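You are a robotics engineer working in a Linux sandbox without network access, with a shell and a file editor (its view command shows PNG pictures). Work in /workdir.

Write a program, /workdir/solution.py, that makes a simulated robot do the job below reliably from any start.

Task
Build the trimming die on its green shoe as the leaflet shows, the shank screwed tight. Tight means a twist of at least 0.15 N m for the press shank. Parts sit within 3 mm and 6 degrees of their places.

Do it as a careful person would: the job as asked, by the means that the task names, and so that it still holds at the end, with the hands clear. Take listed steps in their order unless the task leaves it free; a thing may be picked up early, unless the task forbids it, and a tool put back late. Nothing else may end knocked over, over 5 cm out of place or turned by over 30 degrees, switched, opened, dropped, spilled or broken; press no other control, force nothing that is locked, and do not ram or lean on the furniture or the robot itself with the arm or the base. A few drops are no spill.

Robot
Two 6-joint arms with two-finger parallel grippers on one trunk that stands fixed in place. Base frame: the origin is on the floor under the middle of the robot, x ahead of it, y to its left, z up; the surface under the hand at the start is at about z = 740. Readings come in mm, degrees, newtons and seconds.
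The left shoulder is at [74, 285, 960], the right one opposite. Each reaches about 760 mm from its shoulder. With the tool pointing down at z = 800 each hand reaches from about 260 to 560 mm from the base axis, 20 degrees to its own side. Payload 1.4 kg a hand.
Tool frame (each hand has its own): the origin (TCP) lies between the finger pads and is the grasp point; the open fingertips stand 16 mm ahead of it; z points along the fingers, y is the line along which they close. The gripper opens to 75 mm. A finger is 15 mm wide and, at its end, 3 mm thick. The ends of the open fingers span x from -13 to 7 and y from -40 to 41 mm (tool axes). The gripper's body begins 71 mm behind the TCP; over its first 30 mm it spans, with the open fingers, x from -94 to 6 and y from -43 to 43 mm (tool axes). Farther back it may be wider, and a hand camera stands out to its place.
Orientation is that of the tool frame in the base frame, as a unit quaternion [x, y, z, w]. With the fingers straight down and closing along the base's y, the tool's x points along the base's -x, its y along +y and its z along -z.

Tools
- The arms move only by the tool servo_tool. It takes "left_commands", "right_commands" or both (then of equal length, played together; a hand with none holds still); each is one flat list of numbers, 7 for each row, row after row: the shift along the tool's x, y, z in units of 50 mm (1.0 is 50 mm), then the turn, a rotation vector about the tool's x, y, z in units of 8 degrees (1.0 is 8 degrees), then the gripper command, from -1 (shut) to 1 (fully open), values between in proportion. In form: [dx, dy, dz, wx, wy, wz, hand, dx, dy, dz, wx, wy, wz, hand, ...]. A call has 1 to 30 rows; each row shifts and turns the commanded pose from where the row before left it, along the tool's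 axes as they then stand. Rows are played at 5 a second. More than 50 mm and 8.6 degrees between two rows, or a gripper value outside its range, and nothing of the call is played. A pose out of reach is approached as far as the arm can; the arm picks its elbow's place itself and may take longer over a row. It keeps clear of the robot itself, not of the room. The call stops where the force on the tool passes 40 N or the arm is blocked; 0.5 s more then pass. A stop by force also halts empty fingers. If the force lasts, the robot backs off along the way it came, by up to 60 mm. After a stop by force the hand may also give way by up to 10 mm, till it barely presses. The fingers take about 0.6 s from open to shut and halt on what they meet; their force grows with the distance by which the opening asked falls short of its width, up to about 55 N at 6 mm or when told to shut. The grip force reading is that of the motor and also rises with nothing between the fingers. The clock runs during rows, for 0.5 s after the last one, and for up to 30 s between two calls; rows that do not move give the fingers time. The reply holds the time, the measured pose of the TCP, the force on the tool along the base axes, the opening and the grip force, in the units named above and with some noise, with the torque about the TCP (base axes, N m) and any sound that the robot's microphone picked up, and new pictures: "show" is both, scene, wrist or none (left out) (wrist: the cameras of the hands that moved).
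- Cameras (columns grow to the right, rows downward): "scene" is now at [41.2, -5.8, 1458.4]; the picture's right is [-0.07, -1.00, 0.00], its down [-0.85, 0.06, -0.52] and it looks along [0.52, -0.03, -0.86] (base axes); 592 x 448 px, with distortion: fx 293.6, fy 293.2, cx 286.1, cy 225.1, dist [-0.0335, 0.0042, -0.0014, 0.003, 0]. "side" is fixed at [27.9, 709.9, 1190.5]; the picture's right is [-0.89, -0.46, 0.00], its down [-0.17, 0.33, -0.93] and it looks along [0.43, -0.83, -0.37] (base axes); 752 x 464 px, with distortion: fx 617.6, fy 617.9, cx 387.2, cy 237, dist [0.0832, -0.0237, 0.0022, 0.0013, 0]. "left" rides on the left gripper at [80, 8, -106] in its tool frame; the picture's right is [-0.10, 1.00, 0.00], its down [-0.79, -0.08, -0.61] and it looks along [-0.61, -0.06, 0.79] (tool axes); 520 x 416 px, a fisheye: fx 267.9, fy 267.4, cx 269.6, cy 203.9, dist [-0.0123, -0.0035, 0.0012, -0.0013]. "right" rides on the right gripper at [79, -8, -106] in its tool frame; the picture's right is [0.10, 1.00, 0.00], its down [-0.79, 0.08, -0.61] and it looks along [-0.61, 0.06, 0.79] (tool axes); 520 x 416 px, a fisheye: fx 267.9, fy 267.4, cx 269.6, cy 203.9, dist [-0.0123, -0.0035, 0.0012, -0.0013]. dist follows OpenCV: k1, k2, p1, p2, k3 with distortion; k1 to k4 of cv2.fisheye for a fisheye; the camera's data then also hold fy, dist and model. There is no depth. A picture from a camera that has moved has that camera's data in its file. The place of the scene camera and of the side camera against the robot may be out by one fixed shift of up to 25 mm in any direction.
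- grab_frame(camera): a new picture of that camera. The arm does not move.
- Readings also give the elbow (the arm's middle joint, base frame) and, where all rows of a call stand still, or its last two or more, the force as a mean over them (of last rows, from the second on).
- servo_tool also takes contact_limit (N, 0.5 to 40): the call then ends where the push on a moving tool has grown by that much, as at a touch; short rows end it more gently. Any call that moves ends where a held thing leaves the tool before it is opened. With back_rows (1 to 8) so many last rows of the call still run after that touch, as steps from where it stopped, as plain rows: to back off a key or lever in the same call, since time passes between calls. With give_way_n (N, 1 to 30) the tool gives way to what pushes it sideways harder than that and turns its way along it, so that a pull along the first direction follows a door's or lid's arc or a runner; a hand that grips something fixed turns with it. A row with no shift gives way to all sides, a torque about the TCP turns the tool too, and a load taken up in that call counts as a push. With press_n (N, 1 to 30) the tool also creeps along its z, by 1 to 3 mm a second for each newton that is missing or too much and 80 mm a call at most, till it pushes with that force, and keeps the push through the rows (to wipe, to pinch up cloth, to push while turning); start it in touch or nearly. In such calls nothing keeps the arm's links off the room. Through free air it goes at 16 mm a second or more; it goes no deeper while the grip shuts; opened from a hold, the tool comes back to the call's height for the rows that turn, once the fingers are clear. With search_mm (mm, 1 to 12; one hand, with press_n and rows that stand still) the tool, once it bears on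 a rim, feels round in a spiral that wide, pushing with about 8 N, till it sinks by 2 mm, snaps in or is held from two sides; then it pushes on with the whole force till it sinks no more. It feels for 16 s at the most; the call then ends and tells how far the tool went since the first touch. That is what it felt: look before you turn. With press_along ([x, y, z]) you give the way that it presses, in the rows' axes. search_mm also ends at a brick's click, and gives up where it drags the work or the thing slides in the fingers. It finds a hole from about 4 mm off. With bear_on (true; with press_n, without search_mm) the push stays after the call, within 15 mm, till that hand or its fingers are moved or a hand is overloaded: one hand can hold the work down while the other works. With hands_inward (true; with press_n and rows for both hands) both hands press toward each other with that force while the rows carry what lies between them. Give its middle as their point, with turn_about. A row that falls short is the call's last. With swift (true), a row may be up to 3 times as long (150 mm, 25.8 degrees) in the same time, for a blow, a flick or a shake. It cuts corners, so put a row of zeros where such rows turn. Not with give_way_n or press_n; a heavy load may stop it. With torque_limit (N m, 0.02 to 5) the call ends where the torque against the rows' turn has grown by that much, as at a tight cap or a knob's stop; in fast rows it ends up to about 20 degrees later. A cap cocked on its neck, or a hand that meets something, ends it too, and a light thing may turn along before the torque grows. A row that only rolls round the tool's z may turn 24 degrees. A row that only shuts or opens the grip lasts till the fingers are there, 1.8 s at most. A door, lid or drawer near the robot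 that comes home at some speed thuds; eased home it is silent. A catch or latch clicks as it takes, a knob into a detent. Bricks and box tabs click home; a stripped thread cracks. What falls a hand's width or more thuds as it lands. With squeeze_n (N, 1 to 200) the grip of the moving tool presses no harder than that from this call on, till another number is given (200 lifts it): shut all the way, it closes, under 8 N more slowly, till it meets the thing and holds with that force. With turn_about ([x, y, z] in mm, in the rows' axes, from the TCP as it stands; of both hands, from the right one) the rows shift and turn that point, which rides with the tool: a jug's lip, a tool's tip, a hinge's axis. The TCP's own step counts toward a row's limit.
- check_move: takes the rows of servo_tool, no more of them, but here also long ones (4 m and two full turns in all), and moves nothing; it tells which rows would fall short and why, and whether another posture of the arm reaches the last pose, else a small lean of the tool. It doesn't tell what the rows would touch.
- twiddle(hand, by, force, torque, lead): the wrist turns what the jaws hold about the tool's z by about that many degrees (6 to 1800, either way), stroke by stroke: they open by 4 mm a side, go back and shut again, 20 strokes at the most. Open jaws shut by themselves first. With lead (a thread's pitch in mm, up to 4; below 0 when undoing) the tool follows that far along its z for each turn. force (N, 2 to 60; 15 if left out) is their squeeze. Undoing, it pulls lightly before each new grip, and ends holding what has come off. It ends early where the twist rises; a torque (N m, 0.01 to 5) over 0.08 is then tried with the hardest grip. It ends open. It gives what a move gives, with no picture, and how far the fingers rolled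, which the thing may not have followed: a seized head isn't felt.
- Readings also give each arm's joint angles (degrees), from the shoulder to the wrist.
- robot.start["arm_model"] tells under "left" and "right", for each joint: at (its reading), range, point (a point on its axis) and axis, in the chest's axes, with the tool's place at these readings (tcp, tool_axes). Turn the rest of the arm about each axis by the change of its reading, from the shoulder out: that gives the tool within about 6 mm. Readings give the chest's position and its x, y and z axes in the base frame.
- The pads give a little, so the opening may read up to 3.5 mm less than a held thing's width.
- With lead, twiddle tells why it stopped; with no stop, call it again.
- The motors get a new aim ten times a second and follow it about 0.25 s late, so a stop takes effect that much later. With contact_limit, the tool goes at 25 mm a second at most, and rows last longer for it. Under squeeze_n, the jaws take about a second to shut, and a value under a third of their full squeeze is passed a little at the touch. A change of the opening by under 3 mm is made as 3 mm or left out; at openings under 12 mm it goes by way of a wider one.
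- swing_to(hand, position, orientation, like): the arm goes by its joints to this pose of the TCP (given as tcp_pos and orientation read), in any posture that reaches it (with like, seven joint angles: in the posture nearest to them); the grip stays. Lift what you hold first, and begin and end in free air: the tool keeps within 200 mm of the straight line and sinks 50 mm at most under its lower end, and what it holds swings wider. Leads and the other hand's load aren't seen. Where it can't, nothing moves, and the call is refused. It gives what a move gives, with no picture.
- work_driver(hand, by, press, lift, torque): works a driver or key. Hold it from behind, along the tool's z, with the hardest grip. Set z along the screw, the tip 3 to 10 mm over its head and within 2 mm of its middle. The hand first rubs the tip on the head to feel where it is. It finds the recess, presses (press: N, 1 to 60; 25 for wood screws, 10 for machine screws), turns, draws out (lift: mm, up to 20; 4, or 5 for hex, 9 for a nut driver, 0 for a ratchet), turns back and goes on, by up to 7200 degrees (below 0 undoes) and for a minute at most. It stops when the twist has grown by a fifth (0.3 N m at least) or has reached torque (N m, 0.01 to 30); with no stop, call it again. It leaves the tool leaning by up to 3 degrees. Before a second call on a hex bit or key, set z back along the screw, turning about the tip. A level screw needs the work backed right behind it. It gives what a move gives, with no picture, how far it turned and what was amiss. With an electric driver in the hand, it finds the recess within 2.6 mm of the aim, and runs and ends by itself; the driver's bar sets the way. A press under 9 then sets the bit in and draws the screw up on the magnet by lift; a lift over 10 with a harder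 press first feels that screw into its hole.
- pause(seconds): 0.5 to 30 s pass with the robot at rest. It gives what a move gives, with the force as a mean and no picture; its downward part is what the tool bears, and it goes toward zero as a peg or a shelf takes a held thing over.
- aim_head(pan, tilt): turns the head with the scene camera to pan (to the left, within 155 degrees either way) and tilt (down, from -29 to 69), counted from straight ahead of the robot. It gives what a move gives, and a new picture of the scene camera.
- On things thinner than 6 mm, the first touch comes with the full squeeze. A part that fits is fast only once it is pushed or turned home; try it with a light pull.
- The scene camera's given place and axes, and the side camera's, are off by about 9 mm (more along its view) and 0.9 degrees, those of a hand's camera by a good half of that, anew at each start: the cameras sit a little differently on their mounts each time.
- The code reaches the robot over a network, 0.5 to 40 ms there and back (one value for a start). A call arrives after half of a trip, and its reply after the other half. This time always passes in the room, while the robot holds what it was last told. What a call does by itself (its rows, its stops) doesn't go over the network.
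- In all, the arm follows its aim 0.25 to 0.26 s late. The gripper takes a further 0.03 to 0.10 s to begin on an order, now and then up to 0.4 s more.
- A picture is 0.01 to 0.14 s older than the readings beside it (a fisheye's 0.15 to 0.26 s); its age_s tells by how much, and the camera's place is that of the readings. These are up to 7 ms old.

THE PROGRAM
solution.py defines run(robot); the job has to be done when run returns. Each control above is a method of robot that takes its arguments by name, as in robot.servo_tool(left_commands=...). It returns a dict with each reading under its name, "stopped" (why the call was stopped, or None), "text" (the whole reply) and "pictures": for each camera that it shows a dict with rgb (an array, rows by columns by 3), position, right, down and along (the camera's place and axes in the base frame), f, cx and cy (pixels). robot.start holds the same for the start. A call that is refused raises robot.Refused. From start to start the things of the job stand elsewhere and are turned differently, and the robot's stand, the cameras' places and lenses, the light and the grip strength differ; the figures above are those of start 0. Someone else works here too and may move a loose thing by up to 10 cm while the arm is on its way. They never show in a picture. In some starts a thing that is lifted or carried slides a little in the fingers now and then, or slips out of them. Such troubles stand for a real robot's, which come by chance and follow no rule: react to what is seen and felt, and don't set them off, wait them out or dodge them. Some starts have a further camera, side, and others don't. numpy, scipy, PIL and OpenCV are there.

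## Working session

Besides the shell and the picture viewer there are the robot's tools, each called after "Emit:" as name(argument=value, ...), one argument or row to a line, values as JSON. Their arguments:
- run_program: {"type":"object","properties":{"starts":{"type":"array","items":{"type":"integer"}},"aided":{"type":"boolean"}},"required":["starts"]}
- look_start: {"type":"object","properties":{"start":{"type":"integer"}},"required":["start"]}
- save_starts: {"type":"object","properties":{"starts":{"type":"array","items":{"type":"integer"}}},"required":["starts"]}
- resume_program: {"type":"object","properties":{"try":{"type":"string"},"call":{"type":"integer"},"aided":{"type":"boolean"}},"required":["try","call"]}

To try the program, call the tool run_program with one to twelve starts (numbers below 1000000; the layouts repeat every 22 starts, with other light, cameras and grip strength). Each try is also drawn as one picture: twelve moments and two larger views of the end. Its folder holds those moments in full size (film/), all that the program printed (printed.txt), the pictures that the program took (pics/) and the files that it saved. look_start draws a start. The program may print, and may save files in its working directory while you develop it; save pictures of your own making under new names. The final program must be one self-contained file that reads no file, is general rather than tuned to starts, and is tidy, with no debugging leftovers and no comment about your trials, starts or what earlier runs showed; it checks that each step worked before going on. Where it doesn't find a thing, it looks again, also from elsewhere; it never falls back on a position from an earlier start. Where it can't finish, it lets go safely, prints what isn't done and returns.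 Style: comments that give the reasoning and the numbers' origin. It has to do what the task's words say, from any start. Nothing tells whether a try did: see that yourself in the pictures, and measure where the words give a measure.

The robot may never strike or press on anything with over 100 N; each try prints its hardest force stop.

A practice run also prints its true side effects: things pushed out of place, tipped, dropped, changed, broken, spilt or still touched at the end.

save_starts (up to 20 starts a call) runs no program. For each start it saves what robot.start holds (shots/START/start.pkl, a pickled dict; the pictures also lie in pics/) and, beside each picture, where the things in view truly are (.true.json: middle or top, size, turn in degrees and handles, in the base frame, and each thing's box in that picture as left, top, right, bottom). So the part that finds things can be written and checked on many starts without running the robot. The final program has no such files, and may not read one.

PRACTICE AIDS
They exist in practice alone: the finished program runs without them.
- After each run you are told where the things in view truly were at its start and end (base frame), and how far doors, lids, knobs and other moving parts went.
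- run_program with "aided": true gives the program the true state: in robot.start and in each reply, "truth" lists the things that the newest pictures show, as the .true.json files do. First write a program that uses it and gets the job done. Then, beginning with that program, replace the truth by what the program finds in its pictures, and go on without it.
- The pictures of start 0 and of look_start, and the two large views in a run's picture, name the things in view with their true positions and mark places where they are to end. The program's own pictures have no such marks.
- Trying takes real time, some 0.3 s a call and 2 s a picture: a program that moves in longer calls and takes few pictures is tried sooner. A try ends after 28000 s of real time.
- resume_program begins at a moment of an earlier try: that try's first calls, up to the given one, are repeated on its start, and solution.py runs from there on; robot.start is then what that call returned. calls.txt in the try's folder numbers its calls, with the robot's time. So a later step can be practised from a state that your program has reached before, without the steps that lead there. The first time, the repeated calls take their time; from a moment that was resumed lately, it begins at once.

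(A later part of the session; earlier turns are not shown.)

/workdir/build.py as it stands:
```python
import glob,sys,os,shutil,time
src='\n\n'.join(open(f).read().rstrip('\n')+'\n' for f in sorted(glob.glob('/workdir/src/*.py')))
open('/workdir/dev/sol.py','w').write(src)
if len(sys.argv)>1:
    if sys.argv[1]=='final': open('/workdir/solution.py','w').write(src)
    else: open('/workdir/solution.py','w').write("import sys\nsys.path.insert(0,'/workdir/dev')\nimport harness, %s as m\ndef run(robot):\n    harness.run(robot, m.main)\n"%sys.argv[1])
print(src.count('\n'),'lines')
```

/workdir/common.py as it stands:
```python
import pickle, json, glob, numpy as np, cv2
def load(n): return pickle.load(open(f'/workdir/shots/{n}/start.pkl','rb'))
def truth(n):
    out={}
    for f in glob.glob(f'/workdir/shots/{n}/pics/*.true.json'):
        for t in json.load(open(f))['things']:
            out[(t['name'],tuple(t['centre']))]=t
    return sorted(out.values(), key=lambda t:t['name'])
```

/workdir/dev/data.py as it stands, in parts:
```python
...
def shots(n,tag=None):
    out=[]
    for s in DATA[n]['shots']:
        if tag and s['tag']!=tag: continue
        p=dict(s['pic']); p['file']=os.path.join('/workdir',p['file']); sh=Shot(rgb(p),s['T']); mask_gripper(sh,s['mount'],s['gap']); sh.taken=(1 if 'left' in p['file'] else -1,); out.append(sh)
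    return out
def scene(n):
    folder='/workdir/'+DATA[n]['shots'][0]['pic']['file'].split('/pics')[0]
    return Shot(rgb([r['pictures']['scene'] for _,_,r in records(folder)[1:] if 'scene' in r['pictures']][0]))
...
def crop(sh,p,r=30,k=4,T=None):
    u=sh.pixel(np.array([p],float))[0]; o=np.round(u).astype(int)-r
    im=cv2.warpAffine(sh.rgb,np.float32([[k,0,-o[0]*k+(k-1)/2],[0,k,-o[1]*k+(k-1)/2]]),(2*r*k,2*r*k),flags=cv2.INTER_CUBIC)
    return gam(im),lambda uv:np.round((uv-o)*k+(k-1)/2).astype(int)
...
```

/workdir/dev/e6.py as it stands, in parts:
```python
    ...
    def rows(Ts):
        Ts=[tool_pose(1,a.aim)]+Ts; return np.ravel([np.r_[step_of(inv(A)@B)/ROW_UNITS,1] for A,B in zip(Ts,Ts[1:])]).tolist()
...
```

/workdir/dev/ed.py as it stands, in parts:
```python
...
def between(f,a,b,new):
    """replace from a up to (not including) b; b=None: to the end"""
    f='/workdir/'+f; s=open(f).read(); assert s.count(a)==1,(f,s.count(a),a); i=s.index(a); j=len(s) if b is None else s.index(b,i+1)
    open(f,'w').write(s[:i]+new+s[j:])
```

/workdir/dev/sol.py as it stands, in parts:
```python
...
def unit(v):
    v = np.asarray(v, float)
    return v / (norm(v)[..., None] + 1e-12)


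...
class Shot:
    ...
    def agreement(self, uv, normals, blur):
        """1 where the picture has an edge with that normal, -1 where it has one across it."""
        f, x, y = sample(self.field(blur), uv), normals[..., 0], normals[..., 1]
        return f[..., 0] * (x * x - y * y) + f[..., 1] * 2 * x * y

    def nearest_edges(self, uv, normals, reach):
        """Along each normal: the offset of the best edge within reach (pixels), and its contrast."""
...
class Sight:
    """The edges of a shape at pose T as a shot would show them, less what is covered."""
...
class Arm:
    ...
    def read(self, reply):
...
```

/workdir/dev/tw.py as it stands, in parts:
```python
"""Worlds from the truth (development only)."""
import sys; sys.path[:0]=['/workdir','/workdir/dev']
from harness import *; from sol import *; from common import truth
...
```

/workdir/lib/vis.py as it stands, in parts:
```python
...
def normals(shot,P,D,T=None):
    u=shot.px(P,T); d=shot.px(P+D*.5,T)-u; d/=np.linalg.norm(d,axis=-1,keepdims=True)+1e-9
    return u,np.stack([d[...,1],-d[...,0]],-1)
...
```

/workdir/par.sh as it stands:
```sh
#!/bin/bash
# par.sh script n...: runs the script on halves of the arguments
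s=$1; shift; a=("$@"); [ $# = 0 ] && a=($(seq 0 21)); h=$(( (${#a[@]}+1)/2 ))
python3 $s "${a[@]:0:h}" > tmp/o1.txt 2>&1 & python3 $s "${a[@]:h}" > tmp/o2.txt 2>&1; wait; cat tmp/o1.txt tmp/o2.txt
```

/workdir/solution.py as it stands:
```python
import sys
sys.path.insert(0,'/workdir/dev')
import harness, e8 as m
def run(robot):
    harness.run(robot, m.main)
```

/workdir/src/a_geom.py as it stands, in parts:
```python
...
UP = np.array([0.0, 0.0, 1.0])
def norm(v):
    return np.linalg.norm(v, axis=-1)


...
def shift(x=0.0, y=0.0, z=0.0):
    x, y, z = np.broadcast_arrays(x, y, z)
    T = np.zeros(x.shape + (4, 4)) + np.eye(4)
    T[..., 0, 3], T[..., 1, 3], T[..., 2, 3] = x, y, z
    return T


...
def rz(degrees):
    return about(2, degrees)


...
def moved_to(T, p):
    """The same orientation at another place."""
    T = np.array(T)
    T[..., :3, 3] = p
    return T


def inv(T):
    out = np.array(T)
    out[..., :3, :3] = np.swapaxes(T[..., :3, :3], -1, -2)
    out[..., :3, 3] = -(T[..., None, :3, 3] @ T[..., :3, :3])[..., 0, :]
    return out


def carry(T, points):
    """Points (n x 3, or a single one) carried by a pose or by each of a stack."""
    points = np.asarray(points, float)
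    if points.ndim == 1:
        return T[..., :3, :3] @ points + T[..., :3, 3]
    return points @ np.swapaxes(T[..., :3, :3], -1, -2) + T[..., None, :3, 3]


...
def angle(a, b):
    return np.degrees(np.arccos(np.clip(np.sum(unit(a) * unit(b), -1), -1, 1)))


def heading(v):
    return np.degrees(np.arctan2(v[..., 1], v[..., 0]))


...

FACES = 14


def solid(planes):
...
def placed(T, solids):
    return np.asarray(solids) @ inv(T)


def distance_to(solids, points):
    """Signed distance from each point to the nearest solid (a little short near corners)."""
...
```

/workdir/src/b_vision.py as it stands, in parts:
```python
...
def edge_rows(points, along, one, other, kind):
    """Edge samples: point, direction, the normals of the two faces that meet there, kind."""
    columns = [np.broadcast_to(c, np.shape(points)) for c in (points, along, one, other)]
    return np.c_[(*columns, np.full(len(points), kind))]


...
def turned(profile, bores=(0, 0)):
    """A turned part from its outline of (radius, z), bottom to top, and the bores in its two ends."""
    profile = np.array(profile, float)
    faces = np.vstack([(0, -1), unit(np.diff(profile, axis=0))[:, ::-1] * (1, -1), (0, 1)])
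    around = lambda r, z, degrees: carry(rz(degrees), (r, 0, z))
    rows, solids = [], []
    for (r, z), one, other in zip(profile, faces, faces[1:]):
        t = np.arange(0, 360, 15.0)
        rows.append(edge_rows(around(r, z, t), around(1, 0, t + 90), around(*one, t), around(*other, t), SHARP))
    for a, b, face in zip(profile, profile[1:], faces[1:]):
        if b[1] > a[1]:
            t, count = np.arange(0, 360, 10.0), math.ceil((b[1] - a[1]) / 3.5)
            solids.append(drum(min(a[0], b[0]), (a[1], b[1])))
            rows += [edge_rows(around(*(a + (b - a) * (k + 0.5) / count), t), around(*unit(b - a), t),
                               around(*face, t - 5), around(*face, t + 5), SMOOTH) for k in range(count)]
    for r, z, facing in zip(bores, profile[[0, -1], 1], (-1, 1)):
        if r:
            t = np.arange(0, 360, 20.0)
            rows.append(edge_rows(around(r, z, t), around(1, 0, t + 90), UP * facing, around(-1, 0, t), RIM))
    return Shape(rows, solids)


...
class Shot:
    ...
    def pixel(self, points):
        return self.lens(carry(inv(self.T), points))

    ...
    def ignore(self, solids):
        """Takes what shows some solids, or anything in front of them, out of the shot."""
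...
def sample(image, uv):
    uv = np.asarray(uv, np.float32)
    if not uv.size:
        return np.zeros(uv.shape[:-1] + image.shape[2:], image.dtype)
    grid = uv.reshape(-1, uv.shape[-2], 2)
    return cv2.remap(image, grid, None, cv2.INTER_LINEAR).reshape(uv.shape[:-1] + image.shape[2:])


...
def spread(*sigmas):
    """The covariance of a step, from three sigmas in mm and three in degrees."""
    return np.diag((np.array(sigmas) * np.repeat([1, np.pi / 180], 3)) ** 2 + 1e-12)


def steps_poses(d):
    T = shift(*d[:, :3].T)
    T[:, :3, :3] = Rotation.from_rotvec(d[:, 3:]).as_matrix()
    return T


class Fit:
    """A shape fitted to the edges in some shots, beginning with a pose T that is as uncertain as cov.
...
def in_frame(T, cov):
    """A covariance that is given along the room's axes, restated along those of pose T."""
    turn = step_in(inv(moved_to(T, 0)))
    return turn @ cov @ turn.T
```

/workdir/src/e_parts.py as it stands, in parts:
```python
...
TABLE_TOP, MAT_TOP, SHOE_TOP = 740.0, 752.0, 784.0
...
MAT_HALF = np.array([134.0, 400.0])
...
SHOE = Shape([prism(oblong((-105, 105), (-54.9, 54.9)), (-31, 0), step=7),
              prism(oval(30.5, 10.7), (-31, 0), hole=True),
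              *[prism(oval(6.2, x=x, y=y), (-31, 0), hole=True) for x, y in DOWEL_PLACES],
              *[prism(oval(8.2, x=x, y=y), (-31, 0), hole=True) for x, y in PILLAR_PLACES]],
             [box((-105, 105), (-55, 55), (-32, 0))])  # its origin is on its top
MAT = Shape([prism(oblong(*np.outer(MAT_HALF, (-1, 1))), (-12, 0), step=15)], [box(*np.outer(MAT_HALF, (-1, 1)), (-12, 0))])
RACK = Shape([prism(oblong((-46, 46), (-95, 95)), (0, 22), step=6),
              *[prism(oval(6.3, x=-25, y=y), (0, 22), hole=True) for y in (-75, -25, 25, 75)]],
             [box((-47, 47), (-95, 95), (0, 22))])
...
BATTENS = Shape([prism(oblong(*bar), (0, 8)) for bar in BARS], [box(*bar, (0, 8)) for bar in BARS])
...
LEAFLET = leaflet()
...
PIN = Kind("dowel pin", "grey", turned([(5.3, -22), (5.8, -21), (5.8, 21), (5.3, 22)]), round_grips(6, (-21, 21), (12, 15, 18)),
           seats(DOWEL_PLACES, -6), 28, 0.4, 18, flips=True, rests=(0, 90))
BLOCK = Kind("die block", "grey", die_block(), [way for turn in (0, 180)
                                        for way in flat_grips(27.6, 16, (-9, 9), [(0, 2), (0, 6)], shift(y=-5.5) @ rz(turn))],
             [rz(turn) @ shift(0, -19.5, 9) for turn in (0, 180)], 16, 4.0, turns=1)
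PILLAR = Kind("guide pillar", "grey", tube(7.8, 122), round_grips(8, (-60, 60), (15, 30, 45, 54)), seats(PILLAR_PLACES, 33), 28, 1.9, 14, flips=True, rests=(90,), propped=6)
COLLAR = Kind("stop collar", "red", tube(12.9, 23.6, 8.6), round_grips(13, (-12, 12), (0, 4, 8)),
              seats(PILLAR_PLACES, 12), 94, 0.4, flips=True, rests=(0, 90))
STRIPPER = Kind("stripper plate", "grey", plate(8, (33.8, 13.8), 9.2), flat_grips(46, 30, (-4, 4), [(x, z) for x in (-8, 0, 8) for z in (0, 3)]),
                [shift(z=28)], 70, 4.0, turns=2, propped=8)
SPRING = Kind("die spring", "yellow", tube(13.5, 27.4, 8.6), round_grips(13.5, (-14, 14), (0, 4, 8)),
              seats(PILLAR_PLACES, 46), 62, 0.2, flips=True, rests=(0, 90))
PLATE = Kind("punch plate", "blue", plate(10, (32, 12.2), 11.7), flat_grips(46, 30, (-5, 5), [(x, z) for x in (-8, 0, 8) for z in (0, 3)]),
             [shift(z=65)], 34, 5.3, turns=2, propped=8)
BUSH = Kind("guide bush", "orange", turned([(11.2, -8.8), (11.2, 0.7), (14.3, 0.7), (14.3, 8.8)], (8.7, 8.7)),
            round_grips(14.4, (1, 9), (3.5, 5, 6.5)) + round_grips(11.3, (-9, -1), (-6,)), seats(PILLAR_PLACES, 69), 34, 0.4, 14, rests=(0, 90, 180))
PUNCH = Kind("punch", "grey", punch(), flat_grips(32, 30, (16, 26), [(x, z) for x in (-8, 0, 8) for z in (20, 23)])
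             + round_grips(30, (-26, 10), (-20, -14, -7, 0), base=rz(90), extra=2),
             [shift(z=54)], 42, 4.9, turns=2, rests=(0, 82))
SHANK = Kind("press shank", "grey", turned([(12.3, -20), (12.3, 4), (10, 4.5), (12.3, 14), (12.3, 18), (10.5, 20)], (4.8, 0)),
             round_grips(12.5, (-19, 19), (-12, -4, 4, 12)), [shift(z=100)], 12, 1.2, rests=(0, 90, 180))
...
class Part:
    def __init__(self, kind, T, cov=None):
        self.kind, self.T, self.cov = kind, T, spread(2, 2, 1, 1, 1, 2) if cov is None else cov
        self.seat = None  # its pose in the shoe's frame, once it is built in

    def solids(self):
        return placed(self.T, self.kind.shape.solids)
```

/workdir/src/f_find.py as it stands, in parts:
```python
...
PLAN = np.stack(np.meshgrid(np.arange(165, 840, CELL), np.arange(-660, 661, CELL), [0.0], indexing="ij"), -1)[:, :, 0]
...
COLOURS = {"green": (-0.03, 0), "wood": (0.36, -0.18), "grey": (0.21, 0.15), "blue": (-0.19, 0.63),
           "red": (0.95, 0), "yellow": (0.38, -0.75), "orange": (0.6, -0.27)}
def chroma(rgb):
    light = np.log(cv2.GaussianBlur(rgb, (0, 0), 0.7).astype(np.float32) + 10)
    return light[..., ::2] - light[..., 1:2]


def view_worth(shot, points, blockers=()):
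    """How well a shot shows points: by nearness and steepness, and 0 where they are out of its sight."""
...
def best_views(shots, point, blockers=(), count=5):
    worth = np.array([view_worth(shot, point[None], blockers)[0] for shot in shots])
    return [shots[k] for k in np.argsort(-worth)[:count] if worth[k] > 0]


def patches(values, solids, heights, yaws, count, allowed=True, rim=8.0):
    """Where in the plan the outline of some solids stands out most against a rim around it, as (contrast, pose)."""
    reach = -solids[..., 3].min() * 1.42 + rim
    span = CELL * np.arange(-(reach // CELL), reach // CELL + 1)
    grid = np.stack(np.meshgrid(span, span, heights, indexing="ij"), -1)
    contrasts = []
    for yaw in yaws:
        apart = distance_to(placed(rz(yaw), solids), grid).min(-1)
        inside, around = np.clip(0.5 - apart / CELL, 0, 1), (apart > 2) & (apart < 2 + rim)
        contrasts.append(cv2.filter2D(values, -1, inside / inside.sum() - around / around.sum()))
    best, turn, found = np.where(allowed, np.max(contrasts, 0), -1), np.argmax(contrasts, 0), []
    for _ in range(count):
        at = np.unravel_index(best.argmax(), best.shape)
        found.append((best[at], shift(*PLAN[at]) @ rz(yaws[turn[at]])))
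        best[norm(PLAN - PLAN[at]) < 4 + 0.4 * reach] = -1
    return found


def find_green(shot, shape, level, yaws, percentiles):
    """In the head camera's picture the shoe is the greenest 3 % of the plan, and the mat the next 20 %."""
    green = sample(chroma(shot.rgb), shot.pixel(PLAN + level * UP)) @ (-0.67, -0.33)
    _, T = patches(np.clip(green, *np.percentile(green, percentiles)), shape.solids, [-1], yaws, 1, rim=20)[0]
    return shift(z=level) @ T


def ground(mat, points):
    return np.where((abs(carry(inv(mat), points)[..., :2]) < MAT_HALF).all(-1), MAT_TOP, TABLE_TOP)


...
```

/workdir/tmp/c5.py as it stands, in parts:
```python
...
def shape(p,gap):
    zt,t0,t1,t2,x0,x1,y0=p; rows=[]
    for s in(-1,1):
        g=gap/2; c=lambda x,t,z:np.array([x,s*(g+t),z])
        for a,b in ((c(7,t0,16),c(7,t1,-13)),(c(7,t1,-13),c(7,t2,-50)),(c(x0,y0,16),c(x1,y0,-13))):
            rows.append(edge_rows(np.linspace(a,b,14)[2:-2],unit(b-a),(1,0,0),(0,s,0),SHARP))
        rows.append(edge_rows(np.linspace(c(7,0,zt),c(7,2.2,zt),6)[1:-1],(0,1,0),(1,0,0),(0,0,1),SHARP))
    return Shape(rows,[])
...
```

View /workdir/tmp/a.png

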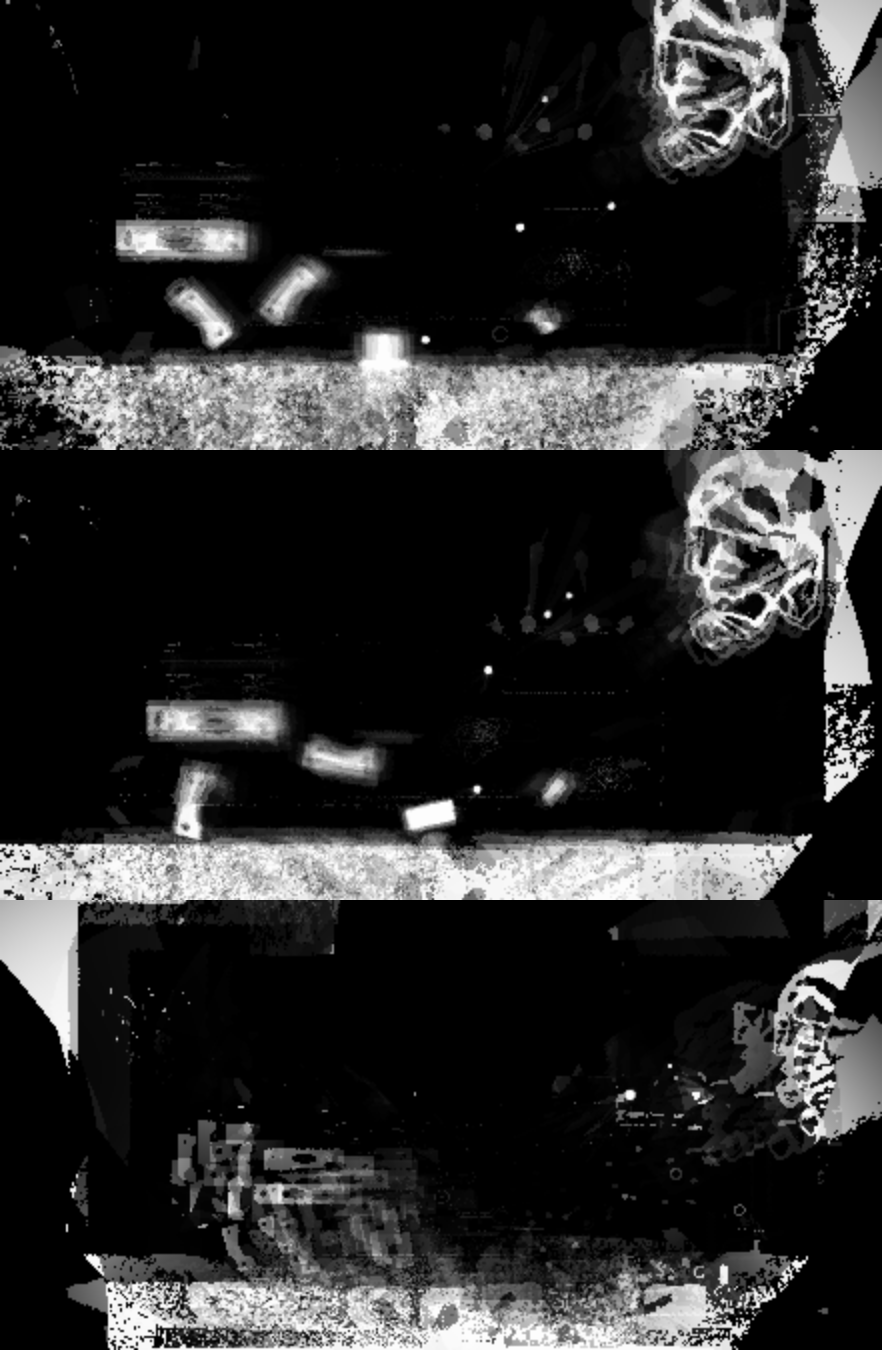

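```bash
cd /workdir && cat dev/ed.py && cat dev/tw.py && cat > tmp/ed1.py <<'EOF'
import sys; sys.path[:0]=['/workdir/dev']
from ed import *
s=open('/workdir/src/f_find.py').read()
head=s[:s.index('def ground(mat, points):')]
head=head.replace("allowed=True, rim=8.0","allowed=True, rim=14.0")
body='''def ground(solids, points):
    """The height of the highest of some solids under each point, or else the table's."""
    level = np.full(np.shape(points)[:-1], TABLE_TOP)
    for planes in solids:
        z, up = -(points[..., :2] @ planes[:, :2].T + planes[:, 3]) / (planes[:, 2] + 1e-9), planes[:, 2] > -1e-9
        top = z[..., up].min(-1)
        level = np.where((top > level) & (top > z[..., ~up].max(-1)), top, level)
    return level


def settle(kind, T, supports, axis):
    """Lets a part down onto the supports; astride an edge along that axis it tips for as long as its middle sinks."""
    poses = moved_to(steps_poses(np.outer(np.radians(np.arange(-44, 45, 2)), np.r_[0, 0, 0, axis])) @ T, T[:3, 3])
    points = carry(poses, kind.points)
    lift, k = (ground(supports, points) - points[..., 2]).max(1), len(poses) // 2
    for step in (-1, 1):
        while 0 < k < len(poses) - 1 and lift[k + step] < lift[k] - 0.02:
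            k += step
    return shift(z=lift[k]) @ poses[k]


def doubt(T, mm, degrees, leaning):
    """How far off a part's pose may be; one that lies flat can only shift and turn on its support."""
    tilt = 3.5 if leaning else 0.7
    return in_frame(T, spread(mm, mm, 1.5 if leaning else 0.7, tilt, tilt, degrees))


class Survey:
    """What some shots show of the bench. Parts may lie on the supports; the blockers hide what is behind them."""

    def __init__(self, shots, greens, mat, supports, blockers):
        self.shots, self.mat, self.supports, self.blockers, self.shares = shots, mat, supports, blockers, {}
        self.ground = PLAN + ground(supports, PLAN)[..., None] * UP
        self.labels = []
        for shot in shots:
            colour = chroma(shot.rgb) - greens[shot.taken[0]]
            self.labels.append(np.argmin([((colour - np.float32(c)) ** 2).sum(-1) for c in COLOURS.values()], 0).astype(np.uint8))

    def share(self, colour, height):
        """For each spot of the plan, the share of the shots that show that colour so high above the bench."""
        height = 6 * round(height / 6)
        if height not in self.shares:
            points = self.ground.reshape(-1, 3) + height * UP
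            votes = np.zeros((len(COLOURS), len(points)), np.float32)
            for shot, labels in zip(self.shots, self.labels):
                worth = view_worth(shot, points, self.blockers)
                at = np.nonzero(worth)[0]
                u, v = np.round(shot.pixel(points[at])).astype(int).T
                votes[labels[v, u], at] += worth[at]
            self.shares[height] = (votes / (votes.sum(0) + 0.03)).reshape(-1, *PLAN.shape[:2])
        return self.shares[height][list(COLOURS).index(colour)]

    def fixture(self, shape, colour, height, yaws, allowed, cov, others=NOTHING):
        """The best fit of a thing that stands on the bench and has its origin there."""
        _, T = patches(self.share(colour, height), shape.solids, [height - 2], yaws, 1, allowed)[0]
        T = shift(z=ground(self.supports, T[:3, 3])) @ T
        views = best_views(self.shots, T[:3, 3] + height * UP, count=8)
        return Fit(views, shape, T, cov, np.concatenate([self.blockers, others]))

    def parts(self, kind, count, others, allowed):
        """Up to that many parts of a kind, the likeliest first."""
        found, blockers = [], np.concatenate([self.blockers, others])
        for rest in kind.stands:
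            lying = abs(rest[2, 2]) < 0.5
            height = rest[2, 3] + 5 if lying else carry(rest, kind.corners)[:, 2].max()
            free = allowed & (distance_to(blockers, self.ground + max(height - 3, 4) * UP) > 3)
            yaws = np.arange(0, 180, 10 if lying or not kind.round else 180)
            ends = (0, 180) if len(yaws) > 1 and not kind.flips and (lying or len(kind.spins) == 1) else (0,)
            for contrast, T in patches(self.share(kind.colour, height), placed(rest, kind.shape.solids),
                                       np.arange(3, height, 6), yaws, 2 * count + 3, free):
                if contrast > 0.15:
                    fits = [fit for end in ends for fit in self.confirm(kind, T @ rz(end) @ rest, blockers)]
                    found.append(max(fits, key=lambda fit: fit.score))
                    found[-1].rank = found[-1].score + 0.4 * contrast
        parts = []
        for fit in sorted(found, key=lambda fit: -fit.rank):
            if fit.rank > 0.3 and all(norm((fit.T - part.T)[:3, 3]) > 14 for part in parts):
                parts.append(Part(kind, fit.T, fit.leaning))
                parts[-1].fit = fit
        self.spare = parts[count:]
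        return parts[:count]

    def confirm(self, kind, T, blockers):
        """Fits for the ways in which a part may have settled within a few millimetres of a candidate."""
        propped = carry(T, kind.corners)[:, 2].min()  # by the rack or the battens
        across = abs(MAT_HALF - abs(carry(inv(self.mat), T[:3, 3])[:2])).argmin()
        tried = []
        for aside in (0, -3, 3, -7, 7):
            guess = settle(kind, shift(*aside * self.mat[:3, across]) @ T, self.supports, self.mat[:3, 1 - across])
            if all(angle(guess[2, :3], other[2, :3]) > 5 or abs(guess - other)[2, 3] > 3 for other in tried):
                tried.append(guess)
                leaning = angle(guess[2, :3], T[2, :3]) > 1 or 0.05 < abs(T[2, 2]) < 0.5
                fit = Fit(best_views(self.shots, guess[:3, 3], blockers), kind.shape, shift(z=propped) @ guess,
                          doubt(guess, 3, 6, leaning), blockers)
                fit.leaning = leaning
                yield fit
'''
open('/workdir/src/f_find.py','w').write(head+body)
EOF
python3 tmp/ed1.py
python3 - <<'EOF'
import re
def rep(f,a,b):
    p='/workdir/src/'+f; s=open(p).read(); assert s.count(a)==1,(a,s.count(a)); open(p,'w').write(s.replace(a,b))
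rep('a_geom.py','FACES = 14\n','FACES = 14\nNOTHING = np.zeros((0, FACES, 4))\n')
rep('b_vision.py','''        t = np.arange(0, 360, 15.0)
        rows.append(edge_rows(around(r, z, t), around(1, 0, t + 90), around(*one''','''        t = np.linspace(0, 360, 2 * round(r), endpoint=False)
        rows.append(edge_rows(around(r, z, t), around(1, 0, t + 90), around(*one''')
rep('e_parts.py','''    def __init__(self, kind, T, cov=None):
        self.kind, self.T, self.cov = kind, T, spread(2, 2, 1, 1, 1, 2) if cov is None else cov
''','''    def __init__(self, kind, T, leaning=False):
        self.kind, self.T, self.leaning = kind, T, leaning
''')
rep('e_parts.py','rests=(0, 90, 180))\nPUNCH','rests=(0, 66, 90, 180))\nPUNCH')
EOF
python3 build.py >/dev/null
cat > tmp/d1.py <<'EOF'
import sys; sys.path[:0]=['/workdir/dev']
from tw import *; from data import *; from ck import deg
fmt=lambda v,n=0:'['+' '.join('%.*f'%(n,x) for x in np.ravel(v))+']'
def setup(n,verbose=False):
    S=shots(n); sc=scene(n); shoe=DATA[n]['shoe']; bl=placed(shoe,SHOE.solids)
    f0=Fit([sc],SHOE,find_green(sc,SHOE,SHOE_TOP,np.arange(0,180,6),(88,99)),spread(9,9,3,1,1,5))
    T=find_green(sc,MAT,MAT_TOP,np.arange(-24,25,3),(55,85)); T=shift(*(shoe-f0.T)[:2,3])@T; f=Fit(S[::2],MAT,T,spread(9,9,.1,.01,.01,2),bl); mat=f.T
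    spots=carry(mat,[(x,y,0) for x in range(-120,121,12) for y in range(-390,391,12)]); greens={}
    for side in(1,-1): greens[side]=np.median(np.vstack([sample(chroma(s.rgb),s.pixel(spots[view_worth(s,spots,bl)>0])) for s in S if s.taken[0]==side]),0)
    sup=placed(mat,MAT.solids)
    sv=Survey(S,greens,mat,sup,bl); L=carry(inv(mat),PLAN)
    l=sv.fixture(LEAFLET,'grey',6,np.arange(-20,21,4),(L[...,0]>120),spread(10,30,.1,.01,.5,3))
    on=(abs(L[...,:2])<MAT_HALF-30).all(-1)
    r=sv.fixture(RACK,'wood',22,np.arange(-90,270,10),on,spread(4,4,.5,.01,.01,5))
    if verbose: print(n,'shoe %.2f'%f0.score,'mat %.2f'%f.score,'leaf %.2f'%l.score,'rack %.2f'%r.score,flush=True)
    bl=np.concatenate([bl,placed(l.T,LEAFLET.solids),placed(r.T,RACK.solids)])
    for s in S: s.ignore(placed(l.T,LEAFLET.solids))
    return Survey(S,greens,mat,sup,bl),L
EOF
cat > tmp/d2.py <<'EOF'
import sys; sys.path[:0]=['/workdir/tmp']
from d1 import *
for n in map(int,sys.argv[1:]):
    t0=time.time(); sv,L=setup(n); tr=truth(n); allowed=L[...,0]>-134-85; others=NOTHING; res={}; line='%2d'%n
    for kind in (PLATE,STRIPPER,COLLAR,SPRING,BUSH,PUNCH,BLOCK,SHANK,PILLAR,PIN):
        cnt=len(kind.seats); P=sv.parts(kind,cnt,others,allowed)
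        tt=[(np.array(t['centre']),t['tilt']) for t in tr if t['name']==kind.name]
        if kind is PUNCH: tt=[(np.r_[PUNCH_AT[n],np.nan],-1)]
        if kind is SHANK: tt=[(np.r_[SHANK_AT[n],np.nan],90)]
        if kind is PLATE: tt=[(carry(sv.mat,(86,260,13)),0)]
        line+=' %s %.0f/%.0f'%(kind.name.split()[-1][:3],100*min([p.fit.rank for p in P]+[9]),100*sv.spare[0].fit.rank if sv.spare else 0)
        for p in P:
            d=[norm(np.nan_to_num(p.T[:3,3]-t[0])) for t in tt]; k=np.argmin(d) if d else 0; ok=bool(d) and d[k]<(20 if kind in(PUNCH,SHANK) else 6)
            tl=angle(p.T[:3,2],UP); bad=not ok or (tt[k][1]>=0 and min(abs(tl-tt[k][1]),abs(180-tl-tt[k][1]) if kind.flips else 99)>4)
            if bad and d: line+='!!(%s t%.0f d%.0f/%s)'%(fmt(p.T[:3,3]),tl,d[k],tt[k][1])
        if len(P)<cnt: line+=' MISSING'
        res[kind.name]=[(p.T,p.leaning) for p in P]
        others=np.concatenate([others]+[p.solids() for p in P])
        if kind is STRIPPER:
            b=sv.fixture(BATTENS,'wood',8,heading(sv.mat[:3,0])+np.arange(-20,21,5),(abs(L[...,:2])<MAT_HALF-30).all(-1)&(distance_to(sv.blockers,sv.ground+UP)>55),spread(4,4,.5,.01,.01,3),others); line+=' bat %.2f'%b.score+fmt(deg(inv(sv.mat)@b.T)[[0,1,5]])
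            sv.blockers=np.concatenate([sv.blockers,placed(b.T,BATTENS.solids)])
    print(line,'%.0fs'%(time.time()-t0),flush=True); pickle.dump((res,sv.mat,sv.blockers),open('/workdir/tmp/det%d.pkl'%n,'wb'))
EOF
./par.sh tmp/d2.py
```

```text
def sub(f,*pairs):
    f='/workdir/'+f; s=open(f).read()
    for a,b in pairs:
        assert s.count(a)==1,(f,s.count(a),a)
        s=s.replace(a,b)
    open(f,'w').write(s)
def between(f,a,b,new):
    """replace from a up to (not including) b; b=None: to the end"""
    f='/workdir/'+f; s=open(f).read(); assert s.count(a)==1,(f,s.count(a),a); i=s.index(a); j=len(s) if b is None else s.index(b,i+1)
    open(f,'w').write(s[:i]+new+s[j:])
"""Worlds from the truth (development only)."""
import sys; sys.path[:0]=['/workdir','/workdir/dev']
from harness import *; from sol import *; from common import truth
import sol
NAMES={k.name:k for k in KINDS}
def tpose(t):
    T=shift(*t['centre'])@rz(t['yaw'])
    return T@rx(t['tilt']) if t['tilt']>2 else T
def fixtures(sp):
    """from the stripper's pose"""
    M=shift(*sp[:2,3])@rz((heading(sp[:3,0])%180)-90)@shift(45,-260)
    out=[box((-235,600),(-900,900),(600,738.5)),box((-175,90),(-405,395),(700,750.5)),box((-5,87),(-360,-172),(700,782)),
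         box((-76,76),(199,213),(700,760)),box((-76,76),(307,321),(700,760)),box((-8,8),(206,314),(700,760))]
    return M,placed(M,np.array(out+[solid([(-1,0,0,120),(0,1,0,-215),(0,-1,0,-215),(0,0,1,-960),(-.9,0,.42,120*.9-.42*740)])]))
class FakeArm(Arm):
    def __init__(s,name):
        s.name,s.side,s.calibration=name,SIDES[name],Calibration()
 0 pla 110/52 pla 100/44 bat 0.51[40 260 0] col 102/41 spr 88/0 bus 88/31 pun 48/40 blo 99/48 sha 46/36 pil 77/63 pin 72/68!!([341 -25 745] t91 d215/0) 15s
 1 pla 108/60 pla 107/50 bat 0.50[40 260 -0] col 107/40 spr 100/0 bus 88/33 pun 82/72 blo 95/46 sha 63/40 pil 86/70 pin 78/68 14s
 2 pla 103/52 pla 97/35 bat 0.53[40 262 -0] col 64/37 spr 85/0 bus 94/38 pun 86/44 blo 94/39 sha 52/46 pil 71/46 pin 65/47 16s
 3 pla 109/52 pla 107/49 bat 0.51[40 261 0] col 101/46 spr 104/0 bus 69/36 pun 87/47 blo 66/36!!([350 535 755] t8 d6/28) sha 68/38 pil 80/53 pin 58/42 15s
 4 pla 100/48 pla 96/62 bat 0.50[40 261 0] col 96/40 spr 78/0 bus 89/34 pun 87/40 blo 82/37 sha 56/43 pil 74/62 pin 68/67 14s
 5 pla 106/49 pla 102/42 bat 0.50[40 261 0] col 97/45 spr 95/0 bus 87/34!!([342 -88 751] t2 d2/8) pun 74/34 blo 97/38 sha 56/36 pil 88/50 pin 71/52!!([363 -163 756] t77 d142/0) 15s
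 6 pla 108/52 pla 108/46 bat 0.51[40 261 0] col 98/37 spr 82/0 bus 73/39 pun 89/44 blo 89/33 sha 65/40 pil 87/49 pin 68/56 14s
 7 pla 108/48 pla 104/43 bat 0.53[40 261 -0] col 95/48 spr 102/0 bus 79/32 pun 89/47 blo 93/42 sha 61/43 pil 86/60 pin 71/47 14s
 8 pla 100/50 pla 103/47 bat 0.49[40 260 0] col 96/49 spr 103/0 bus 64/38 pun 75/38 blo 91/0 sha 55/40 pil 82/46 pin 73/42 15s
 9 pla 108/50 pla 105/46 bat 0.55[40 261 0] col 95/42 spr 94/0 bus 83/34 pun 85/44 blo 94/39 sha 60/43!!([449 -432 760] t68 d4/90) pil 82/60 pin 71/55 15s
10 pla 109/51 pla 105/46 bat 0.54[39 261 0] col 105/46 spr 99/0 bus 89/34 pun 85/36 blo 96/42 sha 56/43 pil 80/62 pin 68/56 14s
11 pla 110/55 pla 102/55 bat 0.49[40 262 0] col 95/50 spr 89/0 bus 94/32 pun 83/45 blo 100/32 sha 49/44!!([269 -309 753] t86 d4/90) pil 83/44 pin 77/60 15s
12 pla 101/50 pla 101/46 bat 0.54[40 260 0] col 107/41 spr 88/0 bus 83/31 pun 87/49 blo 89/48 sha 63/43 pil 84/58 pin 70/44 15s
13 pla 111/56 pla 102/44 bat 0.53[40 262 0] col 97/37 spr 96/0 bus 91/0 pun 83/46 blo 91/38 sha 60/40 pil 83/62 pin 70/64 15s
14 pla 103/52 pla 105/44 bat 0.52[39 260 0] col 100/42 spr 107/0 bus 102/32 pun 88/38 blo 90/0 sha 63/46 pil 85/40 pin 74/46 15s
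15 pla 110/55 pla 109/46 bat 0.50[40 261 0] col 93/39 spr 81/0 bus 63/0 pun 89/44 blo 85/54 sha 45/43 pil 69/61!!([452 606 747] t90 d899/0) pin 57/53!!([571 -493 754] t105 d9/90) 15s
16 pla 109/55 pla 100/46 bat 0.54[40 261 0] col 106/36 spr 98/0 bus 87/35 pun 88/42 blo 98/36 sha 60/41 pil 85/53 pin 76/52 15s
17 pla 98/49 pla 99/42 bat 0.48[39 261 0] col 109/43 spr 106/0 bus 89/37 pun 90/45 blo 93/45 sha 55/42 pil 86/62 pin 56/55!!([337 654 745] t90 d626/0) 14s
18 pla 107/54 pla 101/46 bat 0.46[40 262 0] col 108/39 spr 98/0 bus 90/0 pun 88/40 blo 85/37 sha 59/43 pil 81/53 pin 69/56!!([283 348 754] t81 d318/0) 15s
19 pla 109/51 pla 107/47 bat 0.53[40 262 0] col 104/35 spr 91/0 bus 77/37 pun 91/48 blo 92/43 sha 61/47 pil 77/64 pin 67/64!!([329 344 748] t92 d614/0) 15s
20 pla 111/54 pla 106/48 bat 0.54[39 260 0] col 105/43 spr 95/0 bus 80/40!!([571 -374 751] t1 d3/8) pun 81/40 blo 97/45 sha 59/37 pil 67/43 pin 55/46 15s
21 pla 105/49 pla 102/42 bat 0.51[40 261 0] col 100/47 spr 98/0 bus 83/36 pun 88/41 blo 95/43 sha 62/42 pil 89/46 pin 64/42!!([681 -219 763] t1 d249/0) 16s
```

```bash
cd /workdir && cat > tmp/d4.py <<'EOF'
import sys; sys.path[:0]=['/workdir/tmp']
from d1 import *
import scipy.linalg as sl
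def feats(p,sv):
    f=p.fit; W=[];J=[];C=[]; per=[]; ins=[]; outs=[]
    for s in f.sights:
        o,c=s.shot.nearest_edges(s.uv,s.normals,2); a=np.maximum(s.shot.agreement(s.uv,s.normals,0),0); w=np.exp(-o**2)*(c>0)*a
        W.append(w[s.outline]); J.append(s.slopes[s.outline]); per.append(w[s.outline].mean() if s.outline.any() else 0)
        lab=sv.labels[sv.shots.index(s.shot)]
        at=lambda k:(lambda u:lab[np.clip(u[:,1],0,415),np.clip(u[:,0],0,519)])(np.round(s.uv[s.outline]+k*s.normals[s.outline]).astype(int))
        ins.append(at(-2.5)==list(COLOURS).index(p.kind.colour)); outs.append(at(4)<2)
    W,J=np.hstack(W),np.vstack(J); N=unit(J[:,:3])
    e=sl.eigh((N.T*W)@N,N.T@N+1e-3*np.eye(3),eigvals_only=True)
    return f.score,(f.rank-f.score)/.4,W.mean(),e[0],np.hstack(ins).mean(),np.hstack(outs).mean()
for n in map(int,sys.argv[1:]):
    sv,L=setup(n); tr=truth(n); res,_,sv.blockers=pickle.load(open('/workdir/tmp/det%d.pkl'%n,'rb')); allowed=L[...,0]>-134-85; others=NOTHING; out=[]
    for kind in (PLATE,STRIPPER,COLLAR,SPRING,BUSH,PUNCH,BLOCK,SHANK,PILLAR,PIN):
        if kind in(PIN,PILLAR,SHANK,PUNCH):
            tt=[np.array(t['centre']) for t in tr if t['name']==kind.name]
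            if kind is PUNCH: tt=[np.r_[PUNCH_AT[n],np.nan]]
            if kind is SHANK: tt=[np.r_[SHANK_AT[n],np.nan]]
            P=sv.parts(kind,len(kind.seats),others,allowed)+sv.spare
            for p in P:
                ok=min(norm(np.nan_to_num(p.T[:3,3]-t)) for t in tt)<(20 if kind in(PUNCH,SHANK) else 6)
                out.append((n,kind.name,ok,angle(p.T[:3,2],UP),carry(inv(sv.mat),p.T[:3,3]),feats(p,sv),p.T))
        others=np.concatenate([others]+[placed(T,kind.shape.solids) for T,_ in res[kind.name]])
    pickle.dump(out,open('/workdir/tmp/ft%d.pkl'%n,'wb'))
EOF
./par.sh tmp/d4.py; cat > tmp/d5.py <<'EOF'
import pickle,numpy as np
import sys; sys.path[:0]=['/workdir/dev']
from common import truth
R=sum([pickle.load(open('/workdir/tmp/ft%d.pkl'%n,'rb')) for n in range(22)],[])
f=lambda v,n=0:' '.join('%.*f'%(n,x) for x in v)
P=np.array([r[4] for r in R if r[2]]); print('range',P.min(0),P.max(0))
print('score contrast outline mindir inside outside')
for name in ('dowel pin','guide pillar','press shank','punch'):
  for ly in (0,1):
    S=[r for r in R if r[1]==name and (45<r[3]<135)==ly]
    T=[r for r in S if r[2]]; F=[r for r in S if not r[2]]
    print(name,'lying' if ly else 'upright',len(T),len(F))
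    if T: print('   true min ',f(100*np.min([r[5] for r in T],0)),' median',f(100*np.median([r[5] for r in T],0)))
    if F: print('   false max',f(100*np.max([r[5] for r in F],0)),' median',f(100*np.median([r[5] for r in F],0)))
    if name=='dowel pin':
        for r in sorted(T,key=lambda r:r[5][0])[:7 if ly else 2]: print('      T',r[0],f(r[4]),'|',f(100*np.array(r[5])))
        for r in sorted(F,key=lambda r:-r[5][0]-.4*r[5][1])[:9]: print('      F',r[0],f(r[4]),'|',f(100*np.array(r[5])))
EOF
python3 tmp/d5.py
```

```text
range [-185.74212389 -495.06847413   -7.58677832] [216.14475236 209.43276754  67.58962244]
score contrast outline mindir inside outside
dowel pin upright 80 133
   true min  34 50 33 25 28 80  median 46 76 46 39 41 100
   false max 58 72 63 51 99 100  median 14 51 15 6 41 42
      T 2 -35 -377 23 | 34 75 40 25 41 100
      T 19 -86 -406 11 | 35 72 35 31 38 92
      F 21 192 -349 11 | 58 71 63 51 31 100
      F 13 -176 -208 11 | 46 44 49 27 0 100
      F 11 -116 -126 24 | 40 49 39 30 6 100
      F 18 -99 -125 22 | 37 50 38 16 4 100
      F 9 4 -406 10 | 34 53 43 31 94 82
      F 17 -128 97 23 | 33 51 34 25 10 100
      F 20 -74 -374 21 | 26 48 30 22 0 98
      F 15 -5 684 10 | 25 50 14 7 82 24
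      F 14 -85 -685 10 | 25 48 27 15 36 57
dowel pin lying 4 209
   true min  27 56 30 20 56 97  median 32 60 39 27 70 100
   false max 76 67 76 44 100 100  median 19 50 23 10 64 47
      T 17 -1 -307 5 | 27 62 30 20 80 97
      T 20 158 -339 -4 | 31 58 38 26 56 99
      T 21 -160 -338 -8 | 33 78 39 28 67 100
      T 3 158 -349 -5 | 36 56 42 28 74 100
      F 18 -149 290 2 | 76 53 76 1 100 100
      F 0 -148 -6 -7 | 50 55 55 26 4 88
      F 5 -126 -293 4 | 51 50 53 1 0 100
      F 19 -113 414 -4 | 48 51 50 11 70 90
      F 1 -82 685 -6 | 49 48 63 7 30 78
      F 0 -139 156 1 | 49 48 62 27 27 97
      F 4 -126 10 2 | 43 61 37 0 0 62
      F 0 -156 22 -5 | 44 45 45 32 3 78
      F 13 -121 411 -7 | 34 58 64 44 0 95
guide pillar upright 43 67
   true min  35 64 36 11 9 80  median 52 79 53 42 21 98
   false max 39 77 46 14 76 100  median 12 59 13 5 36 56
guide pillar lying 0 109
   false max 54 53 54 23 100 100  median 29 39 33 6 55 55
press shank upright 3 74
   true min  16 46 18 8 47 72  median 16 46 19 13 48 79
   false max 30 66 33 28 98 100  median 15 46 17 10 40 65
press shank lying 22 67
   true min  18 54 22 17 47 70  median 28 76 38 29 73 91
   false max 22 60 34 17 96 81  median 16 48 17 8 67 30
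punch upright 20 26
   true min  53 47 54 42 82 49  median 60 69 61 54 92 74
   false max 28 59 34 16 86 63  median 17 45 18 6 56 52
punch lying 3 89
   true min  18 41 18 14 47 47  median 23 60 24 21 74 48
   false max 56 59 49 19 100 91  median 19 48 20 10 36 73
```

```bash
cd /workdir && python3 - <<'EOF'
import sys; sys.path[:0]=['/workdir/dev']
from ed import *
between('src/f_find.py','''                    fits = [fit for end in ends''','''    def confirm(''','''                    fits = [fit for end in ends for fit in self.confirm(kind, T @ rz(end) @ rest, blockers)]
                    fit = max(fits, key=lambda fit: fit.score)
                    if fit.count > 40 and distance_to(blockers, carry(fit.T, kind.points)).min() > -3 - 30 * (kind is PILLAR and not lying):
                        fit.rank = (fit.score + 0.4 * contrast) * (0.5 + 0.5 * self.stands_out(fit))
                        found.append(fit)
        parts = []
        for fit in sorted(found, key=lambda fit: -fit.rank):
            if fit.rank > 0.3 and all(norm((fit.T - part.T)[:3, 3]) > 14 for part in parts):
                parts.append(Part(kind, fit.T, fit.leaning))
                parts[-1].fit = fit
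        self.spare = parts[count:]
        return parts[:count]

    def stands_out(self, fit):
        """The share of a fit's outline that has bare bench (green or wood) beside it."""
        beside = [cv2.remap(self.labels[self.shots.index(s.shot)], np.float32(s.uv + 4 * s.normals)[None], None,
                            cv2.INTER_NEAREST)[0, s.outline] for s in fit.sights]
        return np.mean(np.r_[np.hstack(beside), 9] < 2)

''')
EOF
python3 build.py >/dev/null; ./par.sh tmp/d2.py | sed 's/pla [0-9/]* //g; s/bat [^]]*\]//'
```

```text
 0  col 101/0 spr 86/0 bus 88/0 pun 38/36!!([406 149 763] t82 d183/-1) blo 35/32!!([446 670 749] t1 d502/0) sha 43/43!!([401 212 765] t91 d744/90) pil 69/39 pin 65/46 18s
 1  col 105/0 spr 97/0 bus 86/0 pun 65/57 blo 85/37 sha 61/32 pil 77/60 pin 76/44 15s
 2  col 59/0 spr 85/0 bus 92/0 pun 75/40 blo 93/33 sha 49/0 pil 70/37 pin 64/39 16s
 3  col 100/37 spr 104/0 bus 69/0 pun 73/44 blo 64/33!!([350 535 755] t8 d6/28) sha 63/32 pil 75/42 pin 58/38 16s
 4  col 90/0 spr 77/0 bus 87/0 pun 74/33 blo 76/34 sha 55/0 pil 73/51 pin 68/34 15s
 5  col 95/39 spr 94/0 bus 86/0!!([342 -88 751] t2 d2/8) pun 54/31 blo 97/0 sha 54/0 pil 84/38 pin 51/32!!([338 338 746] t90 d315/0) 16s
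 6  col 98/0 spr 82/0 bus 72/36 pun 78/38 blo 88/0 sha 62/0 pil 87/37 pin 62/39 16s
 7  col 94/39 spr 102/0 bus 75/0 pun 76/42 blo 92/35 sha 58/0 pil 86/49 pin 66/43 15s
 8  col 94/41 spr 102/0 bus 61/0 pun 65/33 blo 89/0 sha 53/0 pil 80/37 pin 72/31 16s
 9  col 95/32 spr 93/0 bus 83/0 pun 71/34 blo 92/0 sha 59/0!!([449 -432 760] t68 d4/90) pil 81/46 pin 70/36 16s
10  col 105/38 spr 99/0 bus 89/0 pun 74/32 blo 93/35 sha 53/32 pil 80/52 pin 68/44 15s
11  col 94/36 spr 88/0 bus 93/0 pun 73/42 blo 99/0 sha 46/31!!([269 -309 753] t86 d4/90) pil 82/36 pin 71/39 17s
12  col 105/34 spr 86/0 bus 83/0 pun 75/35 blo 88/36 sha 59/0 pil 84/43 pin 68/31 16s
13  col 93/33 spr 95/0 bus 91/0 pun 62/42 blo 91/31 sha 57/0 pil 81/45 pin 66/54 15s
14  col 99/34 spr 107/0 bus 101/0 pun 76/33 blo 89/0 sha 61/31 pil 84/31 pin 74/42 15s
15  col 93/0 spr 81/0 bus 63/0 pun 77/36 blo 84/48 sha 38/35 pil 55/48!!([452 606 747] t90 d899/0) pin 56/39!!([571 -493 754] t105 d9/90) 15s
16  col 105/0 spr 98/0 bus 87/0 pun 79/32 blo 97/0 sha 58/31 pil 82/41 pin 76/38 15s
17  col 108/34 spr 98/0 bus 87/30 pun 77/38 blo 93/32 sha 53/36 pil 84/47 pin 51/45 15s
18  col 106/34 spr 97/0 bus 89/0 pun 77/33 blo 84/0 sha 54/0 pil 81/40 pin 53/32!!([274 -164 752] t87 d7/90) 16s
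19  col 104/0 spr 89/0 bus 77/0 pun 80/42 blo 90/30 sha 56/0 pil 75/50 pin 61/47 16s
20  col 105/33 spr 94/0 bus 79/0!!([571 -374 751] t1 d3/8) pun 72/36 blo 97/37 sha 56/0 pil 67/36 pin 54/40 16s
21  col 100/41 spr 97/0 bus 82/0 pun 78/34 blo 93/35 sha 62/0 pil 87/37 pin 64/33!!([681 -219 763] t1 d249/0) 16s
```

```bash
cd /workdir && cat dev/mont.py && cat > tmp/d6.py <<'EOF'
import sys; sys.path[:0]=['/workdir/tmp']
from d1 import *
ims=[]
for n,name,p in ((0,'punch',(320,-12,758)),(5,'punch',(312,84,758)),(3,'die block',(350,535,757)),(9,'press shank',(449,-432,758)),(15,'dowel pin',(571,-493,750)),(18,'dowel pin',(274,-164,750))):
    S=shots(n); res,mat,bl=pickle.load(open('/workdir/tmp/det%d.pkl'%n,'rb')); p=np.array(p,float)
    T=min([t for t,_ in res[name]],key=lambda t:norm(t[:3,3]-p))
    print(n,fmt(carry(inv(mat),p)),[(t['centre'],t['yaw'],t['tilt'],t['foot_top_z']) for t in truth(n) if t['name']==name and norm(t['centre']-p)<20])
    row=[]
    for s in best_views(S,p,count=5):
        r=50 if name in('punch','die block') else 33
        im,m=crop(s,p,r,200//(2*r) if r==50 else 3)
        for u in m(Sight(s,NAMES[name].shape,T).uv) if norm(T[:3,3]-p)<30 else (): cv2.circle(im,tuple(u),0,(255,0,255),-1)
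        row.append(cv2.resize(im,(200,200)))
    row+=[0*row[0]]*(5-len(row)); ims.append(np.hstack(row))
cv2.imwrite('tmp/a.png',np.vstack(ims))
EOF
python3 tmp/d6.py
```

```text
import sys,glob,cv2,numpy as np
def mont(ims,cols,scale=1,out='/workdir/tmp/a.png'):
    ims=[cv2.resize(i,None,fx=scale,fy=scale,interpolation=cv2.INTER_AREA if scale<1 else cv2.INTER_CUBIC) for i in ims]
    h=max(i.shape[0] for i in ims); w=max(i.shape[1] for i in ims)
    ims=[cv2.copyMakeBorder(i,0,h-i.shape[0],0,w-i.shape[1],0) for i in ims]+[np.zeros((h,w,3),np.uint8)]*(-len(ims)%cols)
    cv2.imwrite(out,np.vstack([np.hstack(ims[i:i+cols]) for i in range(0,len(ims),cols)]))
0 [-169 7 6] []
5 [-177 -47 6] []
3 [-140 404 5] [([350.0, 532.0, 760.0], -84.0, 28, [740.0, 780.0])]
9 [8 -412 6] []
15 [131 -422 -2] [([576.0, -493.0, 746.0], 6.0, 90, [739.0, 753.0])]
18 [-158 -222 -2] [([273.0, -161.0, 746.0], 87.0, 90, [739.0, 753.0])]
```

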